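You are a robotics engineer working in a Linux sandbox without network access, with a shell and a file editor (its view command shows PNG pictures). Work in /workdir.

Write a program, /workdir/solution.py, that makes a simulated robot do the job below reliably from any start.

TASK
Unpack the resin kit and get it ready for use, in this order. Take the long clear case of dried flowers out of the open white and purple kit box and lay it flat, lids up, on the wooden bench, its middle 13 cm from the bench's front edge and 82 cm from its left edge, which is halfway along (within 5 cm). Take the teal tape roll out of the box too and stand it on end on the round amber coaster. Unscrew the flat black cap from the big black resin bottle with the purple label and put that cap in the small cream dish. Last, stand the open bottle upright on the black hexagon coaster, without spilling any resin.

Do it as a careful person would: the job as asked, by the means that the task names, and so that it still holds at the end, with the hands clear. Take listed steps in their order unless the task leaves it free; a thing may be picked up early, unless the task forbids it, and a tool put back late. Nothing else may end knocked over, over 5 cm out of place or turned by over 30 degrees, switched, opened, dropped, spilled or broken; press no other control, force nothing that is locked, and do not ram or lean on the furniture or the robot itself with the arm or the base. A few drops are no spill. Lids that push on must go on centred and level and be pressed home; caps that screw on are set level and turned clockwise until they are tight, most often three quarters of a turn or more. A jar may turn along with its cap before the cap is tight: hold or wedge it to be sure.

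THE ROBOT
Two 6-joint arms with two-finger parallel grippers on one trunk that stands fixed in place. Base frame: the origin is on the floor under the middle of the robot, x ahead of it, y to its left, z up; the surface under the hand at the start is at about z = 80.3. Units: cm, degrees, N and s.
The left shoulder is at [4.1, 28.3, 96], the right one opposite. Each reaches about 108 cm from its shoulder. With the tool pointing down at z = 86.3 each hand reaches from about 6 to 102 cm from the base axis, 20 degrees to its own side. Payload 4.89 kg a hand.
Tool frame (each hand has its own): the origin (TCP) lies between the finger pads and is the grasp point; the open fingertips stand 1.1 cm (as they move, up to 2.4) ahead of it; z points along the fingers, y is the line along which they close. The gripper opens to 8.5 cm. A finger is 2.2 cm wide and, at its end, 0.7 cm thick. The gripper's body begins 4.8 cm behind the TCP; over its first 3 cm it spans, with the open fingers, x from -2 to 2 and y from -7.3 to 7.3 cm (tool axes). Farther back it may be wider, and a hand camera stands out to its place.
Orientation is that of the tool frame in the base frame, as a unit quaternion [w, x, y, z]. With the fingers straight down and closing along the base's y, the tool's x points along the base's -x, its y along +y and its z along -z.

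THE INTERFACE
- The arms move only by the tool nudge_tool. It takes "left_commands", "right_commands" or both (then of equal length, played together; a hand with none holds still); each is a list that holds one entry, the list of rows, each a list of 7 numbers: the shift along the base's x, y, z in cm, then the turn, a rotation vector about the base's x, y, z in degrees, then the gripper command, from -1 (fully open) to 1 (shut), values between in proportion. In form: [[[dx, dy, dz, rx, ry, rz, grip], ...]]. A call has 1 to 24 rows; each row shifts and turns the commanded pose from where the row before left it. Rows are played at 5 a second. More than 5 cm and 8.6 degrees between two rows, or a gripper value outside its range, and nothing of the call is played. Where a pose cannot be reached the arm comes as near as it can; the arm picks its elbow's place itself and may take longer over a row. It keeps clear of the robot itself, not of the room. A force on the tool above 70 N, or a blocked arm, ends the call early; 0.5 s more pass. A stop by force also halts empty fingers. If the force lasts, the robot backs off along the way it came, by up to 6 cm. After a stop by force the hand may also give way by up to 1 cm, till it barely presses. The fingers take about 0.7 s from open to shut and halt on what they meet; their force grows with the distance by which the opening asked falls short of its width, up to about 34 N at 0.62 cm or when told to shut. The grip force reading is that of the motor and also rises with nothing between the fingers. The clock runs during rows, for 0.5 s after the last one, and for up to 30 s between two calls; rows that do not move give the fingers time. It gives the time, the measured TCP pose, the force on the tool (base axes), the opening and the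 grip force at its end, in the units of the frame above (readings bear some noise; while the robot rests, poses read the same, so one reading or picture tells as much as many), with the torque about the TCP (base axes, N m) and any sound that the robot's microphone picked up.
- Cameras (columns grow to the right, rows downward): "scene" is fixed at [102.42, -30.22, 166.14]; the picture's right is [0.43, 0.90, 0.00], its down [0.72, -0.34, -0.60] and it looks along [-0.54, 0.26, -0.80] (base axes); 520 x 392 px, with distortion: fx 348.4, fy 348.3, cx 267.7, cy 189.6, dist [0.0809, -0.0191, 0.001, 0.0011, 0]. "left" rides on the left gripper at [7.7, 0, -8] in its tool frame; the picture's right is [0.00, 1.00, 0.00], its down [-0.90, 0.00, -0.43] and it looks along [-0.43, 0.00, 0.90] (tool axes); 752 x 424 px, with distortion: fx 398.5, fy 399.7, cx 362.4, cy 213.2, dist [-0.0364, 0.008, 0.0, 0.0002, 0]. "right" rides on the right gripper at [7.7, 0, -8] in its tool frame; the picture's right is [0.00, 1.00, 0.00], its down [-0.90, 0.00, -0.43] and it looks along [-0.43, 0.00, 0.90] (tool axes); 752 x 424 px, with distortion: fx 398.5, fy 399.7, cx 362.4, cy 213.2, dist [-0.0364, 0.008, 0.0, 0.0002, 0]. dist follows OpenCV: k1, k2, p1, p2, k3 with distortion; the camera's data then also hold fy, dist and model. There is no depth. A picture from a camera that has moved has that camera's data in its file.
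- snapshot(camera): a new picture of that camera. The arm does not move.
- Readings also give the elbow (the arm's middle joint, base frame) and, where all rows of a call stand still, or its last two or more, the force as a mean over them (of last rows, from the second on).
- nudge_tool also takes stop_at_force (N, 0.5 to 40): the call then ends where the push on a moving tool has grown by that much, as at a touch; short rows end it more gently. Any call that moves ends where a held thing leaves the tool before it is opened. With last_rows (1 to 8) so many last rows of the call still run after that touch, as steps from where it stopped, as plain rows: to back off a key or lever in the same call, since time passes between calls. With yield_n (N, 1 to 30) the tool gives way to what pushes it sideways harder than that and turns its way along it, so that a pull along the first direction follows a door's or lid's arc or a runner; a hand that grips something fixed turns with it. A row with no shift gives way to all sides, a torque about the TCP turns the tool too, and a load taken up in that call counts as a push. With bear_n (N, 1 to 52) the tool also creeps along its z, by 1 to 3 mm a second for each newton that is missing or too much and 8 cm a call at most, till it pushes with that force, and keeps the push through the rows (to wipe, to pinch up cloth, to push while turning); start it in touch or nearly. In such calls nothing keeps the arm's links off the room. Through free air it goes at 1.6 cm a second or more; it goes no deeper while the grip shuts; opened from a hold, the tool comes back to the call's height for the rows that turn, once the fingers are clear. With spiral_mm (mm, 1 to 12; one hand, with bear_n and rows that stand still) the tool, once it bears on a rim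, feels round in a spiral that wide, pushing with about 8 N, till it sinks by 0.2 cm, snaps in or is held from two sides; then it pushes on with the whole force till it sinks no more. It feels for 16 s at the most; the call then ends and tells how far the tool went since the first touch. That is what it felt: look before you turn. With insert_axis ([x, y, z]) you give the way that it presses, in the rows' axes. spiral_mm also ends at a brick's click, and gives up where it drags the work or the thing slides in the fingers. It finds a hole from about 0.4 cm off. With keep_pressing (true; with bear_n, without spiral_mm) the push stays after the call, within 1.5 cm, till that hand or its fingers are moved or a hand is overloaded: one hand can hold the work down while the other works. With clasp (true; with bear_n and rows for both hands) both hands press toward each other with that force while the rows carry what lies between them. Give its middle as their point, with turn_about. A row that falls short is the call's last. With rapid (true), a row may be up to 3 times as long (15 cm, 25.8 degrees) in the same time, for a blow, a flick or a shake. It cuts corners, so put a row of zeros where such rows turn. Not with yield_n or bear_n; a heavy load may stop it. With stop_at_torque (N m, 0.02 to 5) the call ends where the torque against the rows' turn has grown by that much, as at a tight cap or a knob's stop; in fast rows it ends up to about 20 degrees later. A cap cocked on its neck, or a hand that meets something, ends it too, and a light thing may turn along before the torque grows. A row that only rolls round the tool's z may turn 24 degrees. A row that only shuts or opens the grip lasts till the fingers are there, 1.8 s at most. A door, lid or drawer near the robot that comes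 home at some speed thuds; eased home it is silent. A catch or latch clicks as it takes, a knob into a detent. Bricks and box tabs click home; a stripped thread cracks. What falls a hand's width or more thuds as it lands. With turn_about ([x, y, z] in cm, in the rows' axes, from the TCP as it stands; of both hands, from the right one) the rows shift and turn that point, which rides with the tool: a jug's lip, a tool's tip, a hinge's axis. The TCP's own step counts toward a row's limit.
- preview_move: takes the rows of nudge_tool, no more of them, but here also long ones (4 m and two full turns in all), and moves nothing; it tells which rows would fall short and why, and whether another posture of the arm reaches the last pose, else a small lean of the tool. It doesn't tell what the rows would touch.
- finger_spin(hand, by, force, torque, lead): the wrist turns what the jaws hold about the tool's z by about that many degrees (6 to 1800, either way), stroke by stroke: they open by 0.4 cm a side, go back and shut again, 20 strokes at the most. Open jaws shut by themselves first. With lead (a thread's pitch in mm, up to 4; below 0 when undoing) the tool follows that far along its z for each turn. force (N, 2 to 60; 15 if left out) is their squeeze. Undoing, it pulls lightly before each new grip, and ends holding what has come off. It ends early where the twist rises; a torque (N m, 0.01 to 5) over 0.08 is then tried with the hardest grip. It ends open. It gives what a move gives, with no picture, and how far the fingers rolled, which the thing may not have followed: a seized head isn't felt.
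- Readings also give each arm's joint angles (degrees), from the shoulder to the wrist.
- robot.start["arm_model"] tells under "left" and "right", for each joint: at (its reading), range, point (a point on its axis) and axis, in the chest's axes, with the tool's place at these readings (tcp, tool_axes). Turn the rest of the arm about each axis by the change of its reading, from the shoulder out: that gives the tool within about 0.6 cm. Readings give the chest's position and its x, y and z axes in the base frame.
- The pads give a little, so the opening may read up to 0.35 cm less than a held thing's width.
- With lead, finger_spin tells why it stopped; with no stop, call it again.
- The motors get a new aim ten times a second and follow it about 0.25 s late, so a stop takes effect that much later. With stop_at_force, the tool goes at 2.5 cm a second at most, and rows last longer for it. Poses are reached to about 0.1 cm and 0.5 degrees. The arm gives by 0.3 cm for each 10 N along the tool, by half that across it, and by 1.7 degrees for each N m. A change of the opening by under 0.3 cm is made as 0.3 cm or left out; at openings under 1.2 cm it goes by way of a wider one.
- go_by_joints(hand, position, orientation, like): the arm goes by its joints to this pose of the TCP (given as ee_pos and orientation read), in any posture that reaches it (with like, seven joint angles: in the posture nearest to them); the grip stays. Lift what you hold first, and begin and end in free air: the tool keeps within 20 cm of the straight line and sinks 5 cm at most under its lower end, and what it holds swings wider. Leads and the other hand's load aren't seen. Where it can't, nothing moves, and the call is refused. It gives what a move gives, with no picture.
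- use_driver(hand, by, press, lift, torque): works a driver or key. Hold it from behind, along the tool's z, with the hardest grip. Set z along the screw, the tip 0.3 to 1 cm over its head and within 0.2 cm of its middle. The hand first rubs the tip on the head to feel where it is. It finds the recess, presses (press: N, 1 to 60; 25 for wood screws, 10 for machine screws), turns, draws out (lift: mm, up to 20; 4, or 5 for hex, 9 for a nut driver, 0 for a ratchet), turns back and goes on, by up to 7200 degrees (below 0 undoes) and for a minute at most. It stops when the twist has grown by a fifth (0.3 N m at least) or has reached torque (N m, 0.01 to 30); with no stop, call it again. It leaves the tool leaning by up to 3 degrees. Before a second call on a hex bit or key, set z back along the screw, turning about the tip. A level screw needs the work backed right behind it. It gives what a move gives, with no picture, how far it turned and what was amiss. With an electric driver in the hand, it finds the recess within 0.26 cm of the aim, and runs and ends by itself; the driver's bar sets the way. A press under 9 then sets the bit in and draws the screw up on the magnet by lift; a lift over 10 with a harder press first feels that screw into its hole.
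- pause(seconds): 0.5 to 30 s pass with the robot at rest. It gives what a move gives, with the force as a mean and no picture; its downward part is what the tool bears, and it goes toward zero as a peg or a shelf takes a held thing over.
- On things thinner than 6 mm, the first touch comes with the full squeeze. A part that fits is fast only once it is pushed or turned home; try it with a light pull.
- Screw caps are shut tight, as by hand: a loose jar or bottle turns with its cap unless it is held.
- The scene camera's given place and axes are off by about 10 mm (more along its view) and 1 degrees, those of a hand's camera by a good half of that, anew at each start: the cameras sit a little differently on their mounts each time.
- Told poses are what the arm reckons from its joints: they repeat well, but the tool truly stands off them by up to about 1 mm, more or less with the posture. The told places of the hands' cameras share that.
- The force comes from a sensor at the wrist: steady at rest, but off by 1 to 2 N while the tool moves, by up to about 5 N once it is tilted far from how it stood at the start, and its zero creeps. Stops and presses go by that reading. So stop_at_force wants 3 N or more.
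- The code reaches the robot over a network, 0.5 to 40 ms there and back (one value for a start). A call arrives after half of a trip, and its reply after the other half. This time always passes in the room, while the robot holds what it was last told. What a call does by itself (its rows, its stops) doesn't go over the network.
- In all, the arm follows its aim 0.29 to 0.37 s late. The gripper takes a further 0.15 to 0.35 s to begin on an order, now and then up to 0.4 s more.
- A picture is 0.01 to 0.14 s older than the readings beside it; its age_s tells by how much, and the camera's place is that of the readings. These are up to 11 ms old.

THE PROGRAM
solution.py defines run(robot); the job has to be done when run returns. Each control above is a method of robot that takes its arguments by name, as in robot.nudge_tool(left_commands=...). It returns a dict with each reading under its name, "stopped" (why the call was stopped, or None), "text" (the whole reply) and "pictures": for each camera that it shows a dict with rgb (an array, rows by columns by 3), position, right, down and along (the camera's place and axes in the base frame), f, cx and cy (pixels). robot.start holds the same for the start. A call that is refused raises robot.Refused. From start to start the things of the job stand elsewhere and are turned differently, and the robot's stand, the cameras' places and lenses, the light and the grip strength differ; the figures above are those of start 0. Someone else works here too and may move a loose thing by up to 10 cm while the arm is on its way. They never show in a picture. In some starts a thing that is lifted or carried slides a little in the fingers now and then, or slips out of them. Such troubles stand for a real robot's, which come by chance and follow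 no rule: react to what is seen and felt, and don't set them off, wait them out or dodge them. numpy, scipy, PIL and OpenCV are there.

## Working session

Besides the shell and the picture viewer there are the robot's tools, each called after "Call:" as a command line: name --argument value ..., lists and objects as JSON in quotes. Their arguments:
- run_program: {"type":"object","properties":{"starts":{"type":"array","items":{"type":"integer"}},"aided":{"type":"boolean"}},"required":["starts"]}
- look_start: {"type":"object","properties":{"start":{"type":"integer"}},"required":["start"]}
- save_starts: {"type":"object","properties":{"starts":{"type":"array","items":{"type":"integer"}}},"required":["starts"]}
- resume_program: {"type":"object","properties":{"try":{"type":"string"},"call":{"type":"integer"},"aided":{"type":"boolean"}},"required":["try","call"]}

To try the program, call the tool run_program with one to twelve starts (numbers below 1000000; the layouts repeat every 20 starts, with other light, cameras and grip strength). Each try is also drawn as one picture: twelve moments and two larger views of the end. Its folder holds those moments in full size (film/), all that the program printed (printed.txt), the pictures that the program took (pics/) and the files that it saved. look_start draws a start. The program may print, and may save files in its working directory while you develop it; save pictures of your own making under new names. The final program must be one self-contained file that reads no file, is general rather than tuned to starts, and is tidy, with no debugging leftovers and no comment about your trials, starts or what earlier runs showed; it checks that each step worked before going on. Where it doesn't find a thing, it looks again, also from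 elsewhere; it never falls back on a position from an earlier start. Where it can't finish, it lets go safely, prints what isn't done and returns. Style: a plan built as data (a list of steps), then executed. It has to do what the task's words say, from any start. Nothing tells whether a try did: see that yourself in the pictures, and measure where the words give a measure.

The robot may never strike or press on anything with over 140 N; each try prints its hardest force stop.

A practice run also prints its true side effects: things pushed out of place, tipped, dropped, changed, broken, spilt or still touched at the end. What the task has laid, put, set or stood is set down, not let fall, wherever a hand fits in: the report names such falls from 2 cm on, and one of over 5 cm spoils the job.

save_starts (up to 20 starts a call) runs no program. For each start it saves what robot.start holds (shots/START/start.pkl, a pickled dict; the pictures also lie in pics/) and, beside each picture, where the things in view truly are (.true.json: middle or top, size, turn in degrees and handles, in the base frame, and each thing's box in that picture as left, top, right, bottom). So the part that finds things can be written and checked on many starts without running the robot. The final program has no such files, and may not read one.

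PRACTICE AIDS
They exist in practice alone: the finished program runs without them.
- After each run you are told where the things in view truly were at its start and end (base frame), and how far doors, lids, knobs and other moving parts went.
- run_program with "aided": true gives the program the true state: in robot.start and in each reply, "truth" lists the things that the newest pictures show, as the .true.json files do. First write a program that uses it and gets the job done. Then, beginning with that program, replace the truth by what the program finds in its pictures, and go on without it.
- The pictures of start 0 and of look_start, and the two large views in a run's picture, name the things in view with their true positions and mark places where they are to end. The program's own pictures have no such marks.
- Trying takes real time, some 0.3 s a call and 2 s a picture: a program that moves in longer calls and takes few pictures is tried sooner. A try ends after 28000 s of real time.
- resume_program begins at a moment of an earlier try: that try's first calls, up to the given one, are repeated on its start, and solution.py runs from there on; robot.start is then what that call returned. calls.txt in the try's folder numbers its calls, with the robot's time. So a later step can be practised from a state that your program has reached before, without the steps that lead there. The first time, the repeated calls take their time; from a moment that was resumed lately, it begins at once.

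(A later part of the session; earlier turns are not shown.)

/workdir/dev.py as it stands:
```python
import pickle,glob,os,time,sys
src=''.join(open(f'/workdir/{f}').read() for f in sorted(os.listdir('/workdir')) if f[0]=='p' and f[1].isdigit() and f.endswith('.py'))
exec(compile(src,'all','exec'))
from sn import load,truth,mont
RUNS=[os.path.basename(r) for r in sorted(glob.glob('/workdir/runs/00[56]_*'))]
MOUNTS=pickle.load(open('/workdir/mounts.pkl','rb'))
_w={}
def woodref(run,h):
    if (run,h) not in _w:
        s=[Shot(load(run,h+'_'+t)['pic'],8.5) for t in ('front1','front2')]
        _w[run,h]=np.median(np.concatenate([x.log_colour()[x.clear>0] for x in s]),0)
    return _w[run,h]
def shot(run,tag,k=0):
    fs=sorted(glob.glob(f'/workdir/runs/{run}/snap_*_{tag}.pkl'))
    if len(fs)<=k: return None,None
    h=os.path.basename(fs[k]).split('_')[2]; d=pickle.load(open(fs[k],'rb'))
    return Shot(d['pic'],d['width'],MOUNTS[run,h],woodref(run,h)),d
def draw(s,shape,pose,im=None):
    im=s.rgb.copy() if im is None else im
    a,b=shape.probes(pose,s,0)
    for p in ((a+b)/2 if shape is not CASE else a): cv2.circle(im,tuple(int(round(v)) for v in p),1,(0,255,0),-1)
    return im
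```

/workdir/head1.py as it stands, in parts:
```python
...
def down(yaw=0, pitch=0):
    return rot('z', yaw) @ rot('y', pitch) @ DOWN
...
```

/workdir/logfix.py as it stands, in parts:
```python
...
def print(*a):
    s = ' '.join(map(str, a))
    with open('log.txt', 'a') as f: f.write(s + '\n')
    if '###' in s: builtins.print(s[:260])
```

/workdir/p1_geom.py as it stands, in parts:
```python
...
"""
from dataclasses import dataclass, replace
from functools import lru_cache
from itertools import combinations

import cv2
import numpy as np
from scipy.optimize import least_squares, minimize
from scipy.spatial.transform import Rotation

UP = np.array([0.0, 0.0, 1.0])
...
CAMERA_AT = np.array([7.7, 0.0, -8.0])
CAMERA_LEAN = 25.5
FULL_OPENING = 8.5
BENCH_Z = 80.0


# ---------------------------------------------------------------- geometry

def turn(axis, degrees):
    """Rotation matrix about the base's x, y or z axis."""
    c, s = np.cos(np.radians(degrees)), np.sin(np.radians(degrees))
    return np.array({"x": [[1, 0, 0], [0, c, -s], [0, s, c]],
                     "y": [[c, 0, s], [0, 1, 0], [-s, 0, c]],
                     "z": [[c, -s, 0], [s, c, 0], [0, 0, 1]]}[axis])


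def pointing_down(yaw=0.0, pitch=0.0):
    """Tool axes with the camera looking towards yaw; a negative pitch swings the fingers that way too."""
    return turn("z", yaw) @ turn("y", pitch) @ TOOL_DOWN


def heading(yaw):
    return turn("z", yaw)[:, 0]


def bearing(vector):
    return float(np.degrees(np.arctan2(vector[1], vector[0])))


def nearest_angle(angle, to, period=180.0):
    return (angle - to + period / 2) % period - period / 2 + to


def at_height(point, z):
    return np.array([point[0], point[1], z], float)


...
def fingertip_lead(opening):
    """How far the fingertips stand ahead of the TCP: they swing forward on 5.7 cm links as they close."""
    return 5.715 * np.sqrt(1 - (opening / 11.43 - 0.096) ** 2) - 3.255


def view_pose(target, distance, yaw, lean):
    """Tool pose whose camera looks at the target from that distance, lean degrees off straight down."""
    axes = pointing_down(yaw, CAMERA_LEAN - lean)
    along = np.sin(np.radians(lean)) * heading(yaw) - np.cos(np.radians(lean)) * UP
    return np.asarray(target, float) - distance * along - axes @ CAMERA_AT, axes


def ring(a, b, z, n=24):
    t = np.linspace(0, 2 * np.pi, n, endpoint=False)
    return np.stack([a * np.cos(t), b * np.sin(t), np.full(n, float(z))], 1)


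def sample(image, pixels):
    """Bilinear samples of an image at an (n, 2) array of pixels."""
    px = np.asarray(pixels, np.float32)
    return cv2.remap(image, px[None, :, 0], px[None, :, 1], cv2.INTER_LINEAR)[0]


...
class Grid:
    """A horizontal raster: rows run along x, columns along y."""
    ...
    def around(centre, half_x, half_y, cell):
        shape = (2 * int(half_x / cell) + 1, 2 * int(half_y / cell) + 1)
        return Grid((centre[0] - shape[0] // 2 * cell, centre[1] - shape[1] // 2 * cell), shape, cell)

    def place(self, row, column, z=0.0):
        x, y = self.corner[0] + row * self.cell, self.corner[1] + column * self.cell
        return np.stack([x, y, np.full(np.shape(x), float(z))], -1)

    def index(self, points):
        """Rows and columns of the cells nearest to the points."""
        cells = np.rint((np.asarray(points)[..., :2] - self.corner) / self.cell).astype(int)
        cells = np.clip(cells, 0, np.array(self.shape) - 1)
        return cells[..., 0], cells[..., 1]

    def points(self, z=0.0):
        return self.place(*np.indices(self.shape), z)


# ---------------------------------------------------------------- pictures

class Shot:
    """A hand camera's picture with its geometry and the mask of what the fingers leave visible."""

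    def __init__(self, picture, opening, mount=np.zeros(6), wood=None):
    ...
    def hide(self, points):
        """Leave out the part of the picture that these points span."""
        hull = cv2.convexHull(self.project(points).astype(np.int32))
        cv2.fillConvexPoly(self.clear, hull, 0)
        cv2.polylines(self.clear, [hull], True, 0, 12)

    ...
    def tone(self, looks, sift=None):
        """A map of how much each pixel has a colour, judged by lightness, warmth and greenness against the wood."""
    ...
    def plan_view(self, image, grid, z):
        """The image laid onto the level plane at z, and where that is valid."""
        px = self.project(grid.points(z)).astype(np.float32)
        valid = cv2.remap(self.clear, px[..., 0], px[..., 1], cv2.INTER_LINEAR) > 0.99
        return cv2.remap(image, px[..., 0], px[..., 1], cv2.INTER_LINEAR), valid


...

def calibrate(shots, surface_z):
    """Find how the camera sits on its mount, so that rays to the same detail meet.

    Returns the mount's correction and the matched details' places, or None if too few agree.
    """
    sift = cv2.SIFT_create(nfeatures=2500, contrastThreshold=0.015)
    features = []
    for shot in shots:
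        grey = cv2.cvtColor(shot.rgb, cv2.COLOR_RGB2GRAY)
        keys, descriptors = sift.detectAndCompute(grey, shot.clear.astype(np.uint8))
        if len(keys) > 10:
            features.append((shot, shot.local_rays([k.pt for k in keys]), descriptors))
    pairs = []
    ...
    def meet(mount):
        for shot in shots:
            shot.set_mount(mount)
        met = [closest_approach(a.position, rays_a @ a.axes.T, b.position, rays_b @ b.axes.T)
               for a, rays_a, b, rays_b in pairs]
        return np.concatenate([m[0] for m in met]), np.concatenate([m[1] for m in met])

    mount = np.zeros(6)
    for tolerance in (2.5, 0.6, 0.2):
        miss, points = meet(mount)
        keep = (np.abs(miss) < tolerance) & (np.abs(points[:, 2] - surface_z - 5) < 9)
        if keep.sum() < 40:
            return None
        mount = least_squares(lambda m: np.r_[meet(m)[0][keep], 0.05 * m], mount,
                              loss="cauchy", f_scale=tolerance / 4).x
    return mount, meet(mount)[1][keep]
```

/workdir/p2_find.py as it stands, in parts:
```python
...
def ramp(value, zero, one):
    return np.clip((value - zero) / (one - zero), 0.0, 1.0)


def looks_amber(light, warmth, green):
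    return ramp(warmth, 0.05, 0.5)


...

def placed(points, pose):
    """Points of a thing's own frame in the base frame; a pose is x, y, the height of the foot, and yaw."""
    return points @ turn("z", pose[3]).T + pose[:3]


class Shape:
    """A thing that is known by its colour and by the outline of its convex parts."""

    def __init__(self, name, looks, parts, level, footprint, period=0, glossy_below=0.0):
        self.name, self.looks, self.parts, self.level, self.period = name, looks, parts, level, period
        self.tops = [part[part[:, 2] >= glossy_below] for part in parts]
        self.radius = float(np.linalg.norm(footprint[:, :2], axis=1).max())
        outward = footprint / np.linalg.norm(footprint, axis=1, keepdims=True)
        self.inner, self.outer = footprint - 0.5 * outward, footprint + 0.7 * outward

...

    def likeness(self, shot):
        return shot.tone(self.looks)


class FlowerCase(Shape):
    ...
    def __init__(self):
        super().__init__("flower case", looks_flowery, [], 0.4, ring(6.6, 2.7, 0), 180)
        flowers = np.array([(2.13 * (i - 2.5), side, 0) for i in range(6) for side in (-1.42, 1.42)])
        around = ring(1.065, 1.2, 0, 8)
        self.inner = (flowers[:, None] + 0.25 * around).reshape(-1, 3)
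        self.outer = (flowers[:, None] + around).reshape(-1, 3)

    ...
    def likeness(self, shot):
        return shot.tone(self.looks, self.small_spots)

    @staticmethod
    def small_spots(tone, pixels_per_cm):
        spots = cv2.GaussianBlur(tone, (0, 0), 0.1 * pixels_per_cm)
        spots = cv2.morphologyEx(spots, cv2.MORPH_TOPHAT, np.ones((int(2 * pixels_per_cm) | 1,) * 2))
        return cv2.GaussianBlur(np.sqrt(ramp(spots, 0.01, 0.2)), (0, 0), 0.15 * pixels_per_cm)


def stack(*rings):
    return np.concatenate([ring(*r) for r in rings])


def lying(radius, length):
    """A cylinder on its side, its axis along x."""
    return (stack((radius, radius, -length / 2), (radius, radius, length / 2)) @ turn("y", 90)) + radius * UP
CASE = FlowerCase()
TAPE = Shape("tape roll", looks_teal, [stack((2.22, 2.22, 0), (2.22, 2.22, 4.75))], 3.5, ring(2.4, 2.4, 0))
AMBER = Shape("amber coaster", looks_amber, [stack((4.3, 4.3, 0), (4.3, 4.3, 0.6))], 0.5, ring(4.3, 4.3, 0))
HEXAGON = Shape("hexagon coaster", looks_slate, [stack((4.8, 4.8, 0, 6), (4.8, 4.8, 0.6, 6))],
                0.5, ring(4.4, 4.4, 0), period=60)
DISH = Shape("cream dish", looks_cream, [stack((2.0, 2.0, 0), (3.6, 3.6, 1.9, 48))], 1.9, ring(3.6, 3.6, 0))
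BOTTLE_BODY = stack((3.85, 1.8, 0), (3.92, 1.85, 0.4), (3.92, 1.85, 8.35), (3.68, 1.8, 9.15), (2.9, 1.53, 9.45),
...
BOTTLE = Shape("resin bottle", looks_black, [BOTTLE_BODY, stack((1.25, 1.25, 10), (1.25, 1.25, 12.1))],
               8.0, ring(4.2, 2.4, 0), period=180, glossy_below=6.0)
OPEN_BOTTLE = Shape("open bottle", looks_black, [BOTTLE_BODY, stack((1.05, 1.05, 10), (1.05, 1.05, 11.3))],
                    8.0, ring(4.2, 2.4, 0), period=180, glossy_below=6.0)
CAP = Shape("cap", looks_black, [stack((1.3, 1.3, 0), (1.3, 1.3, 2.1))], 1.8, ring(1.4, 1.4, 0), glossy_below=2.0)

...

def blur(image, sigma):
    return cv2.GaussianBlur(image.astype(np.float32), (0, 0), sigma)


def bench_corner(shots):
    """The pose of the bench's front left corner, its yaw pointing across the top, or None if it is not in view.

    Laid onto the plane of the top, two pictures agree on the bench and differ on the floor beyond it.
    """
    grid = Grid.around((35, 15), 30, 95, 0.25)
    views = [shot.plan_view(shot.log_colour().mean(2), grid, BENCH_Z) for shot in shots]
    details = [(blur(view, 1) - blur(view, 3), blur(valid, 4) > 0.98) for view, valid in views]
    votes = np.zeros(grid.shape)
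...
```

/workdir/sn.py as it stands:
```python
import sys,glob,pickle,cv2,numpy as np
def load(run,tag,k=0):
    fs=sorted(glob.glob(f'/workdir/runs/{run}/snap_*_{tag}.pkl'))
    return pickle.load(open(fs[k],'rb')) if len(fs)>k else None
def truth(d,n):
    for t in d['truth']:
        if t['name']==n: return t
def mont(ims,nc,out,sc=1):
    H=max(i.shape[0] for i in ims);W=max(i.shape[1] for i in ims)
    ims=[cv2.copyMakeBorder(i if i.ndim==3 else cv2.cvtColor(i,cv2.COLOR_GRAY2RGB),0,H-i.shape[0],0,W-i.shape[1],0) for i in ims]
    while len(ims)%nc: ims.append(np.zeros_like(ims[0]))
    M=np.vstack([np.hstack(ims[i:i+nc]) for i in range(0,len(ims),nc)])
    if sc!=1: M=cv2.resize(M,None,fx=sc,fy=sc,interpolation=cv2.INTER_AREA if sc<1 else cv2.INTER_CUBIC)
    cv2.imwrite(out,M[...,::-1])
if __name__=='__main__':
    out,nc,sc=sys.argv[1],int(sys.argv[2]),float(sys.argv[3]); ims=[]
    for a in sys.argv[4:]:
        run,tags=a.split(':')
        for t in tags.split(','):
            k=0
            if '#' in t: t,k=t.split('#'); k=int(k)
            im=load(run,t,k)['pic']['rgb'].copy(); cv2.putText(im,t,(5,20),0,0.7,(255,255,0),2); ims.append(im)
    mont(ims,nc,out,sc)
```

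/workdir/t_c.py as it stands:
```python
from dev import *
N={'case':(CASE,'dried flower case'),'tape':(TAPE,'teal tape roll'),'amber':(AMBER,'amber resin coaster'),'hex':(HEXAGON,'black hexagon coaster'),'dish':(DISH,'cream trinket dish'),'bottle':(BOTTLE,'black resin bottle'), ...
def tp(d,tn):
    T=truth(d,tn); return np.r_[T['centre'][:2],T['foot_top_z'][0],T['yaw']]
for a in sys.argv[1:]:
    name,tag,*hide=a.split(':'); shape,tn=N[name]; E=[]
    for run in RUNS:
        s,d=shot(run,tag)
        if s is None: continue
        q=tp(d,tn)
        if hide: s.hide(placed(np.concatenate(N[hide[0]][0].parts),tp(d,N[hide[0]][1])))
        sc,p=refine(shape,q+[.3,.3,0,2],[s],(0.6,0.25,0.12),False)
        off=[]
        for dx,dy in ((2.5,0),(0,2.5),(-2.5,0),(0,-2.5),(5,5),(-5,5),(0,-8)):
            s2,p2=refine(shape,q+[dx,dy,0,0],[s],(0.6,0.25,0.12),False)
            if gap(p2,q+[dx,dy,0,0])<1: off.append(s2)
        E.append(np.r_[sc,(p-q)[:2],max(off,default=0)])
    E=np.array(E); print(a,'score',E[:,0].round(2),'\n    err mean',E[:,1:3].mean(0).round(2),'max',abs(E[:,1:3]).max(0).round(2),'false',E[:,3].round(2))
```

View /workdir/view/a.png

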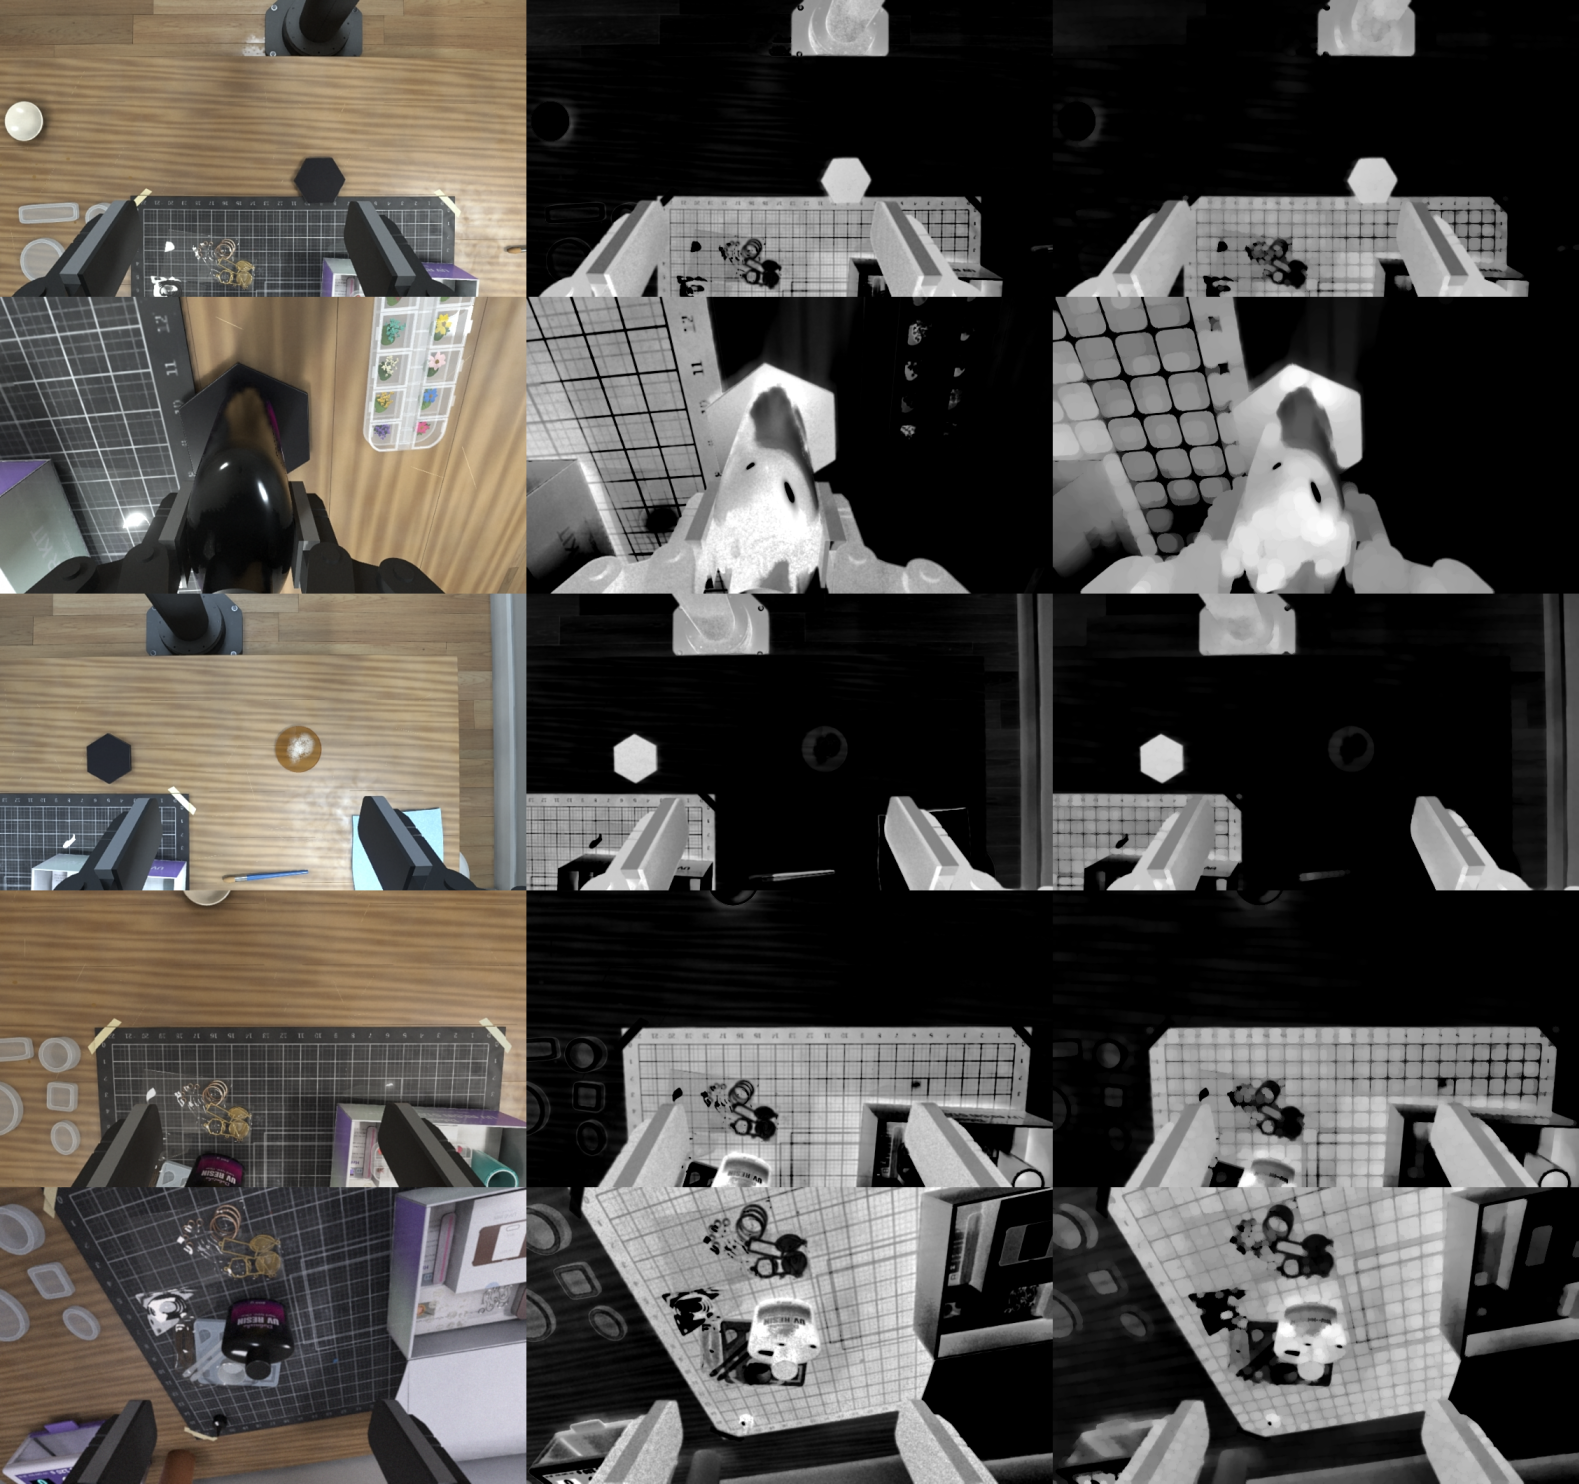

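```bash
cd /workdir; python - <<'E'
s=open('p2_find.py').read()
s=s.replace('''    def __init__(self, name, looks, parts, level, footprint, period=0, glossy_below=0.0):
        self.name, self.looks, self.parts, self.level, self.period = name, looks, parts, level, period
''','''    def __init__(self, name, looks, parts, level, footprint, period=0, glossy_below=0.0, sift=None):
        self.name, self.looks, self.parts, self.level, self.period = name, looks, parts, level, period
        self.sift = sift
''')
s=s.replace("        return shot.tone(self.looks)\n","        return shot.tone(self.looks, self.sift)\n")
a=s.index("    def likeness(self, shot):\n        return shot.tone(self.looks, self.small_spots)"); b=s.index("def stack(")
s=s[:a].rstrip()+"\n\n\n"+s[b:]
s=s.replace('ring(6.6, 2.7, 0), 180)','ring(6.6, 2.7, 0), 180, sift=small_spots)')
s=s.replace('''def placed(points, pose):''','''def small_spots(tone, pixels_per_cm):
    spots = cv2.morphologyEx(blur(tone, 0.1 * pixels_per_cm), cv2.MORPH_TOPHAT, np.ones((int(2 * pixels_per_cm) | 1,) * 2))
    return blur(np.sqrt(ramp(spots, 0.01, 0.2)), 0.15 * pixels_per_cm)


def unlined(tone, pixels_per_cm):
    """Tone down what is crossed by lines, as the cutting mat is."""
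    disc = cv2.getStructuringElement(cv2.MORPH_ELLIPSE, (int(3.2 * pixels_per_cm) | 1,) * 2)
    return (tone + cv2.morphologyEx(tone, cv2.MORPH_OPEN, disc)) / 2


def placed(points, pose):''')
s=s.replace("0.5, ring(4.4, 4.4, 0), period=60)","0.5, ring(4.4, 4.4, 0), period=60, sift=unlined)")
a=s.index("def blur("); b=s.index("def bench_corner")
bl=s[a:b]; s=s[:a]+s[b:]
s=s.replace("def looks_amber",bl+"def looks_amber")
open('p2_find.py','w').write(s)
E
python t_find.py hex:left_front1,left_front2,right_front1,right_front2:80 hex:right_front2:80 hex:right_cal2:80:14| cut -c1-100; python t_c.py hex:hexOver:open hex:done:open
```

```text
hex:left_front1,left_front2,right_front1,right_front2:80
  start1   0.73 err [ 0.07 -0.06  0.  ] yaw -0.3 | next 0.39 [66. -1.] 0.6s
  start7   0.88 err [-0.05 -0.03  0.  ] yaw -0.1 | next 0.30 [79. 11.] 0.7s
  start10  0.88 err [-0.01 -0.01  0.  ] yaw -0.0 | next 0.43 [ 78. -32.] 0.6s
  start2   0.92 err [-0.05 -0.02  0.  ] yaw -0.2 | next 0.43 [ 78. -22.] 0.7s
  start3   0.88 err [-0.01  0.02  0.  ] yaw 0.2 | next 0.40 [ 78. -27.] 0.7s
  start4   0.88 err [-0.01  0.02  0.  ] yaw -0.5 | next 0.45 [73.  6.] 0.7s
  start5   0.89 err [-0.11  0.05  0.  ] yaw -0.3 | next 0.38 [73. 16.] 0.6s
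  start6   0.83 err [ 0.02 -0.05  0.  ] yaw 0.2 | next 0.45 [73. 11.] 0.6s
  start8   0.87 err [-0.02  0.03  0.  ] yaw -0.0 | next 0.26 [ 66. -45.] 0.6s
  start9   0.88 err [ 0.01 -0.04  0.  ] yaw -0.3 | next 0.38 [ 78. -32.] 0.6s
hex:right_front2:80
  start1   0.80 err [0.02 0.1  0.  ] yaw -0.1 | next 0.33 [ 32. -21.] 0.2s
  start7   0.85 err [-0.   -0.07  0.  ] yaw -0.3 | next 0.30 [ 37. -20.] 0.2s
  start10  0.85 err [-0.01 -0.    0.  ] yaw -0.0 | next 0.34 [ 78. -32.] 0.2s
  start2   0.87 err [-0.03 -0.08  0.  ] yaw -0.4 | next 0.34 [ 78. -22.] 0.2s
  start3   0.87 err [-0.05  0.12  0.  ] yaw -0.1 | next 0.30 [ 28. -21.] 0.2s
  start4   0.80 err [-0.02  0.05  0.  ] yaw 0.1 | next 0.33 [ 76. -18.] 0.2s
  start5   0.87 err [-0.07  0.02  0.  ] yaw -0.2 | next 0.34 [ 32. -22.] 0.2s
  start6   0.86 err [ 0.05 -0.01  0.  ] yaw 0.5 | next 0.33 [ 77. -13.] 0.2s
  start8   0.85 err [-0.01 -0.01  0.  ] yaw -0.1 | next 0.35 [ 32. -22.] 0.2s
  start9   0.85 err [ 0.03 -0.07  0.  ] yaw 0.1 | next 0.36 [ 27. -22.] 0.2s
hex:right_cal2:80:14
  start1   0.78 err [-0.05  0.11  0.  ] yaw 0.2 | next 0.27 [ 75. -18.] 0.2s
  start7   0.81 err [ 0.06 -0.02  0.  ] yaw -0.2 | next 0.06 [54. 12.] 0.2s
  start10  0.01 err [ 3.68 -5.52  0.  ] yaw -7.8 | next 0.01 [40.  0.] 0.2s
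  start2   0.81 err [-0.02 -0.04  0.  ] yaw -0.0 | next 0.20 [61. 11.] 0.2s
  start3   0.83 err [-0.19  0.18  0.  ] yaw 0.5 | next 0.15 [58.  4.] 0.2s
  start4   0.16 err [ 15.4  -13.98   0.  ] yaw -6.9 | next 0.16 [65.  6.] 0.2s
  start5   0.79 err [-0.08  0.12  0.  ] yaw 0.6 | next 0.02 [42.  1.] 0.2s
  start6   0.85 err [0.02 0.   0.  ] yaw 0.4 | next 0.20 [66. -8.] 0.2s
  start8   0.75 err [-0.15  0.03  0.  ] yaw -1.3 | next 0.11 [45. 15.] 0.2s
  start9   0.55 err [-0.06 -0.02  0.  ] yaw 1.4 | next 0.20 [48.  2.] 0.2s
hex:hexOver:open score [0.61 0.76 0.75 0.8  0.78 0.66 0.77 0.81 0.8  0.47] 
    err mean [0.01 0.13] max [0.11 0.36] false [ 0.01  0.    0.04 -0.    0.11  0.    0.16  0.01 -0.02  0.  ]
hex:done:open score [0.62 0.76 0.29 0.8  0.8  0.75 0.79 0.8  0.79 0.83] 
    err mean [ 0.03 -0.02] max [0.12 0.68] false [0.05 0.   0.18 0.05 0.   0.   0.   0.05 0.   0.04]
```

```bash
cd /workdir; python - <<'E'
s=open('p1_geom.py').read()
s=s.replace("from scipy.optimize import least_squares, minimize\n","from scipy.ndimage import label, uniform_filter1d\nfrom scipy.optimize import least_squares, minimize\nfrom scipy.sparse import coo_matrix\nfrom scipy.sparse.csgraph import dijkstra\n")
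s=s.replace("from dataclasses import dataclass, replace\nfrom functools import lru_cache\nfrom itertools import combinations\n","from dataclasses import dataclass\nfrom itertools import combinations\nfrom typing import Callable\n")
s=s.replace("def calibrate(shots, surface_z):","def calibrate(shots):").replace("points[:, 2] - surface_z - 5","points[:, 2] - BENCH_Z - 5")
s=s.replace('''    """Find how the camera sits on its mount, so that rays to the same detail meet.

    Returns the mount's correction and the matched details' places, or None if too few agree.
    """''','''    """The correction of the camera's mount that makes rays to the same detail meet, or None if too few do."""''')
s=s.replace("    return mount, meet(mount)[1][keep]","    return mount")
s=s.replace('''# ---------------------------------------------------------------- geometry
''','''class Setback(Exception):
    """Something did not go as planned; the step may be tried again."""


# ---------------------------------------------------------------- geometry
''')
s=s.replace('''def sample(image''','''def rectangle(x_from, x_to, y_from, y_to):
    return np.array([(x_from, y_from, 0), (x_to, y_from, 0), (x_to, y_to, 0), (x_from, y_to, 0)], float)


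def placed(points, pose):
    """Points of a thing's own frame in the base frame; a pose is x, y, the height of the foot, and yaw."""
    return points @ turn("z", pose[3]).T + pose[:3]


def lengths_along(path):
    return np.r_[0, np.cumsum(np.linalg.norm(np.diff(path, axis=0), axis=1))]


def resample(path, count):
    """So many evenly spaced points along a path, its start left out."""
    lengths = lengths_along(path)
    return np.stack([np.interp(np.linspace(0, lengths[-1], count + 1)[1:], lengths, c) for c in path.T], 1)


def sample(image''')
s=s.replace('''        return self.place(*np.indices(self.shape), z)
''','''        return self.place(*np.indices(self.shape), z)

    def covered(self, points):
        """The mask of the cells under the points' convex hull."""
        rows, columns = self.index(points)
        hull = cv2.convexHull(np.c_[columns, rows].astype(np.int32))
        return cv2.fillConvexPoly(np.zeros(self.shape, np.uint8), hull, 1) > 0
''')
open('p1_geom.py','w').write(s)
s=open('p2_find.py').read()
a=s.index("def placed("); b=s.index("class Shape"); s=s[:a]+s[b:]
s=s.replace('''def small_spots''','''def looks_like_mat(light, warmth, green):
    return ramp(np.abs(warmth + 0.43), 0.25, 0.15) * ramp(np.abs(green), 0.1, 0.05) * ramp(light, 0.25, 0.0)


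def small_spots''')
s=s.replace('''    def __init__(self, name, looks, parts, level, footprint, period=0, glossy_below=0.0, sift=None):
        self.name, self.looks, self.parts, self.level, self.period = name, looks, parts, level, period
        self.sift = sift
''','''    def __init__(self, name, looks, parts, level, footprint, sure, period=0, glossy_below=0.0, sift=None):
        self.name, self.looks, self.parts, self.level, self.period = name, looks, parts, level, period
        self.sure, self.sift = sure, sift
        self.body = np.concatenate(parts)
        self.height = float(self.body[:, 2].max())
''')
s=s.replace('''super().__init__("flower case", looks_flowery, [], 0.4, ring(6.6, 2.7, 0), 180, sift=small_spots)''','''plan = rectangle(-6.5, 6.5, -2.65, 2.65)
        super().__init__("flower case", looks_flowery, [np.r_[plan, plan + 1.1 * UP]], 0.4, plan, 0.45, 180,
                         sift=small_spots)''')
s=s.replace("3.5, ring(2.4, 2.4, 0))","3.5, ring(2.4, 2.4, 0), 0.42)").replace("0.5, ring(4.3, 4.3, 0))","0.5, ring(4.3, 4.3, 0), 0.4)")
s=s.replace("ring(4.4, 4.4, 0), period","ring(4.4, 4.4, 0), 0.53, period").replace("1.9, ring(3.6, 3.6, 0))","1.9, ring(3.6, 3.6, 0), 0.66)")
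s=s.replace("ring(4.2, 2.4, 0), period","ring(4.2, 2.4, 0), 0.55, period").replace("ring(1.4, 1.4, 0), glossy","ring(1.4, 1.4, 0), 0.5, glossy")
open('p2_find.py','w').write(s)
E
cat > p3_map.py <<'E'


# ---------------------------------------------------------------- the bench from above

class BenchMap:
    """Where the bench is bare wood, bare cutting mat or cluttered, and the ways across it."""

    LOW_CLUTTER, TALL_CLUTTER = 2.0, 7.0

    def __init__(self, shots, corner, loose_things):
        grid = self.grid = Grid.around((62, -5), 42, 85, 0.5)

        def share(looks):
            views = [shot.plan_view(blur(shot.tone(looks), 1.5), grid, BENCH_Z) for shot in shots]
            seen = np.maximum(sum(valid for _, valid in views), 1)
            return (sum(view * valid for view, valid in views) / seen).astype(np.float32)

        def large(mask):
            labels, _ = label(mask)
            return mask & (np.bincount(labels.ravel())[labels] * grid.cell ** 2 > 100)

        wood, mat = share(looks_wooden), share(looks_like_mat)
        for shape, pose in loose_things.items():
            under = grid.covered(placed(ring(shape.radius + 1.5, shape.radius + 1.5, 0), pose))
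            wood[under], mat[under] = 1, 0
        self.wood, self.mat = large(wood > 0.5), large(cv2.medianBlur(mat, 3) > 0.5)
        bare = cv2.medianBlur(mat + wood * (blur(self.wood, 1) > 0.1), 3) > 0.5
        bulky = cv2.morphologyEx(np.uint8(~bare), cv2.MORPH_OPEN, np.ones((13, 13))) > 0
        self.clutter = np.where(blur(bulky, 2) > 0.1, self.TALL_CLUTTER, self.LOW_CLUTTER) * ~bare
        local = (grid.points(BENCH_Z) - corner[:3]) @ turn("z", corner[3])
        self.margin = np.minimum(local[..., 0], -local[..., 1])
        self.clutter[self.margin < 1] = 0

    def heights(self, things):
        """How high the clutter and the things, given as clouds of points, stand above the bench."""
        heights = self.clutter.copy()
        for points in things:
            heights = np.maximum(heights, self.grid.covered(points) * (points[:, 2].max() - BENCH_Z))
        return heights

    def swept(self, values, footprint):
        """For each place, the greatest value under the footprint if it stood there."""
        reach = np.abs(footprint[:, :2]).max() + 1
        kernel = Grid.around((0, 0), reach, reach, self.grid.cell).covered(footprint)
        return cv2.dilate(values.astype(np.float32), np.uint8(kernel))

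    def room(self, blocked):
        """The distance to the nearest blocked place; within one, minus the distance to get out."""
        outside, inside = (cv2.distanceTransform(np.uint8(mask), cv2.DIST_L2, 5) for mask in (~blocked, blocked))
        return (outside - inside) * self.grid.cell

    def ways_from(self, start, blocked):
        """The cost of the way from the start to each cell, keeping clear of things and edges, and its last step."""
        room = np.minimum(self.room(blocked), self.margin - 3)
        cost = (1 + 10 * np.exp(-np.maximum(room, 0) / 1.5) + 10 * np.maximum(-room, 0)).ravel()
        cells = np.arange(cost.size).reshape(self.grid.shape)
        links = [(cells[:-1], cells[1:], 1.0), (cells[:, :-1], cells[:, 1:], 1.0),
                 (cells[:-1, :-1], cells[1:, 1:], 1.41), (cells[:-1, 1:], cells[1:, :-1], 1.41)]
        a, b, length = (np.concatenate([np.broadcast_to(link[k], link[0].shape).ravel() for link in links])
                        for k in range(3))
        graph = coo_matrix((length * self.grid.cell * (cost[a] + cost[b]) / 2, (a, b)), (cost.size, cost.size))
        costs, previous = dijkstra(graph, False, cells[self.grid.index(start)], return_predecessors=True)
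        return costs.reshape(self.grid.shape), previous

    def route(self, start, goal, blocked):
        """A smooth path of points on z = 0 from the start to the goal."""
        _, previous = self.ways_from(goal, blocked)
        cells = [np.ravel_multi_index(self.grid.index(start), self.grid.shape)]
        while previous[cells[-1]] >= 0:
            cells.append(previous[cells[-1]])
        path = uniform_filter1d(self.grid.place(*np.unravel_index(cells, self.grid.shape)), 7, axis=0, mode="nearest")
        return np.vstack([at_height(start, 0), path[1:-1], at_height(goal, 0)])
E
cat > p4_hand.py <<'E'


# ---------------------------------------------------------------- the hands

@dataclass(frozen=True)
class Grasp:
    """How a thing is taken from above: its width, the opening, the TCP's height over its foot, how low it travels."""
    width: float
    opening: float
    height: float
    travel: float


GRASPS = {
    CASE: Grasp(5.3, 7.2, 0.25 + fingertip_lead(5.3), 2.5),
    TAPE: Grasp(4.5, 7.0, 3.6, 3.8),
    BOTTLE: Grasp(3.76, 7.0, 8.3, 1.7),
    OPEN_BOTTLE: Grasp(3.76, 7.0, 8.3, 1.7),
    CAP: Grasp(2.75, 4.6, 0.2 + fingertip_lead(2.8), 2.8),
}


class Hand:
    """One arm with its gripper and camera. Its tool always has the axes pointing_down(yaw, pitch)."""

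    def __init__(self, robot, side):
        self.robot, self.side = robot, side
        self.outward = 1 if side == "left" else -1
        self.shoulder = np.array([4.1, 28.3 * self.outward])
        self.reply, self.grip, self.yaw = robot.start, -1.0, 0.0
        self.mount, self.wood = np.zeros(6), None
        self.holding, self.unladen = None, 0.0

    @property
    def position(self):
        return np.array(self.reply[self.side + "_ee_pos"], float)

    @property
    def axes(self):
        return Rotation.from_quat(np.roll(self.reply[self.side + "_orientation"], -1)).as_matrix()

    @property
    def angles(self):
        """The measured yaw and pitch."""
        yaw = nearest_angle(bearing(self.axes[:, 1]) - 90, self.yaw, 360)
        fingers = self.axes[:, 2]
        return np.array([yaw, np.degrees(np.arctan2(-fingers @ heading(yaw), -fingers[2]))])

    @property
    def opening(self):
        return float(self.reply[self.side + "_width"])

    @property
    def force(self):
        return np.array(self.reply[self.side + "_wrist_force"], float)

    def play(self, rows, **options):
        """Play rows of shifts and turns; tells whether they ran to their end."""
        rows = [[*map(float, row), self.grip] for row in rows]
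        for first in range(0, len(rows), 24):
            self.reply = self.robot.nudge_tool(**{self.side + "_commands": [rows[first:first + 24]]}, **options)
            if self.holding and abs(self.opening - GRASPS[self.holding].width) > 0.7:
                raise Setback(f"the {self.holding.name} is not between the fingers")
            if self.reply["stopped"]:
                return False
        return True

    def move(self, path, yaw=None, pitch=None, step=4.0, rest=0, **options):
        """Go to a point or along several, turning evenly on the way, and stand still for so many rows."""
        path, start = np.vstack([self.position, path]), self.angles
        change = np.array([start[0] if yaw is None else yaw, start[1] if pitch is None else pitch]) - start
        askew = Rotation.from_matrix(self.axes @ pointing_down(*start).T).as_rotvec(degrees=True)
        count = int(max(lengths_along(path)[-1] / step, (np.linalg.norm(change) + np.linalg.norm(askew)) / 8)) + 1
        axes = [Rotation.from_rotvec((1 - share) * askew, degrees=True)
                * Rotation.from_matrix(pointing_down(*(start + share * change))) for share in np.linspace(0, 1, count + 1)]
        shifts = np.diff(np.vstack([path[0], resample(path, count)]), axis=0)
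        turns = [(b * a.inv()).as_rotvec(degrees=True) for a, b in zip(axes, axes[1:])]
        self.yaw = start[0] + change[0]
        return self.play(np.vstack([np.c_[shifts, turns], np.zeros((rest, 6))]), **options)

    def jaws(self, opening):
        self.grip = float(np.clip(1 - 2 * opening / FULL_OPENING, -1, 1))
        self.play(np.zeros((3, 6)))

    def rise(self, z):
        if self.position[2] < z - 0.5:
            self.move(at_height(self.position, z), step=2.5)

    def park(self):
        self.rise(SAFE_Z)
        self.move([40, 56 * self.outward, 112], 0, 0)

    def picture(self):
        return self.robot.snapshot(camera=self.side)["pictures"][self.side]

    def look(self):
        """A picture from where the hand is, with what it holds left out."""
        shot = Shot(self.picture(), self.opening, self.mount, self.wood)
        if self.holding:
            for slide in (0, 1.5):
                foot = self.position - (GRASPS[self.holding].height + slide) * UP
                shot.hide(placed(self.holding.body * 1.08, np.r_[foot, self.yaw]))
        return shot

    def face(self, target, distance, yaw, lean):
        """Point the camera at the target from that distance, lean degrees off straight down."""
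        self.rise(SAFE_Z)
        pitch = CAMERA_LEAN - lean
        sight = np.sin(np.radians(lean)) * heading(yaw) - np.cos(np.radians(lean)) * UP
        position = np.asarray(target[:3], float) - distance * sight - pointing_down(yaw, pitch) @ CAMERA_AT
        self.move(at_height(position, max(position[2], SAFE_Z)), yaw, pitch, rest=2)

    def shut_on(self, shape):
        self.holding = shape
        self.jaws(0)

    def touch_down(self):
        """Lower the hand until it, or what it holds, rests on something."""
        if self.move(at_height(self.position, BENCH_Z + 1.5), step=0.25, stop_at_force=4):
            raise Setback("nothing was felt under the hand")

    def release(self):
        """Ease the grip first, so that the thing settles between the pads, then open and rise clear of it."""
        shape, self.holding = self.holding, None
        self.jaws(GRASPS[shape].width + 0.6)
        if shape is not CAP:
            self.jaws(GRASPS[shape].opening)
        self.rise(SAFE_Z)
E
python - <<'E'
s=open('/workdir/p1_geom.py').read()
s=s.replace("BENCH_Z = 80.0\n","BENCH_Z = 80.0\nSAFE_Z = 97.0\n")
a=s.index("def view_pose"); b=s.index("def ring("); s=s[:a]+s[b:]
open('/workdir/p1_geom.py','w').write(s)
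E
cat > t_route.py <<'E'
from dev import *
ims=[]
for run in RUNS[:9]:
    sd=[shot(run,h+'_'+t) for h in ('left','right') for t in ('front1','front2','back','cal1','cal2','cal3')]; shots=[s for s,d in sd]; d=sd[-1][1]
    def tp(tn):
        T=truth(d,tn); return np.r_[T['centre'][:2],T['foot_top_z'][0],T['yaw']]
    corner=bench_corner([shots[i] for i in (0,1,6,7)])
    loose={AMBER:tp('amber resin coaster'),HEXAGON:tp('black hexagon coaster'),DISH:tp('cream trinket dish')}
    t=time.time(); M=BenchMap(shots,corner,loose)
    things=[placed(s.body,p) for s,p in loose.items()]+[placed(CASE.body,np.r_[placed(np.array([13,-82,0]),corner),90])]
    H=M.heights(things); below=M.swept(H,placed(ring(4.2,2.2,0),[0,0,0,85]))
    b=tp('black resin bottle'); goal=placed(np.array([22,-76,0]),corner)
    path=M.route(b,goal,below>0); t=time.time()-t
    im=np.dstack([M.wood*90+H*22,H*22+(below>0)*40,M.mat*90+H*22]).clip(0,255).astype(np.uint8); im[M.margin<0]=0
    r,c=M.grid.index(path); im[r,c]=(0,255,0)
    for n in ('zip bag','large zip bag'):
        T=truth(d,n); r,c=M.grid.index(np.array(T['corners'])); cv2.polylines(im,[np.c_[c,r].astype(np.int32)],True,(255,255,0))
    ims.append(im); print('%.2f'%t,end=' ')
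mont(ims,3,'view/a.png',1.9)
E
python t_route.py
```

```text
0.22 0.20 0.20 0.20 0.21 0.21 0.22 0.20 0.21 
```

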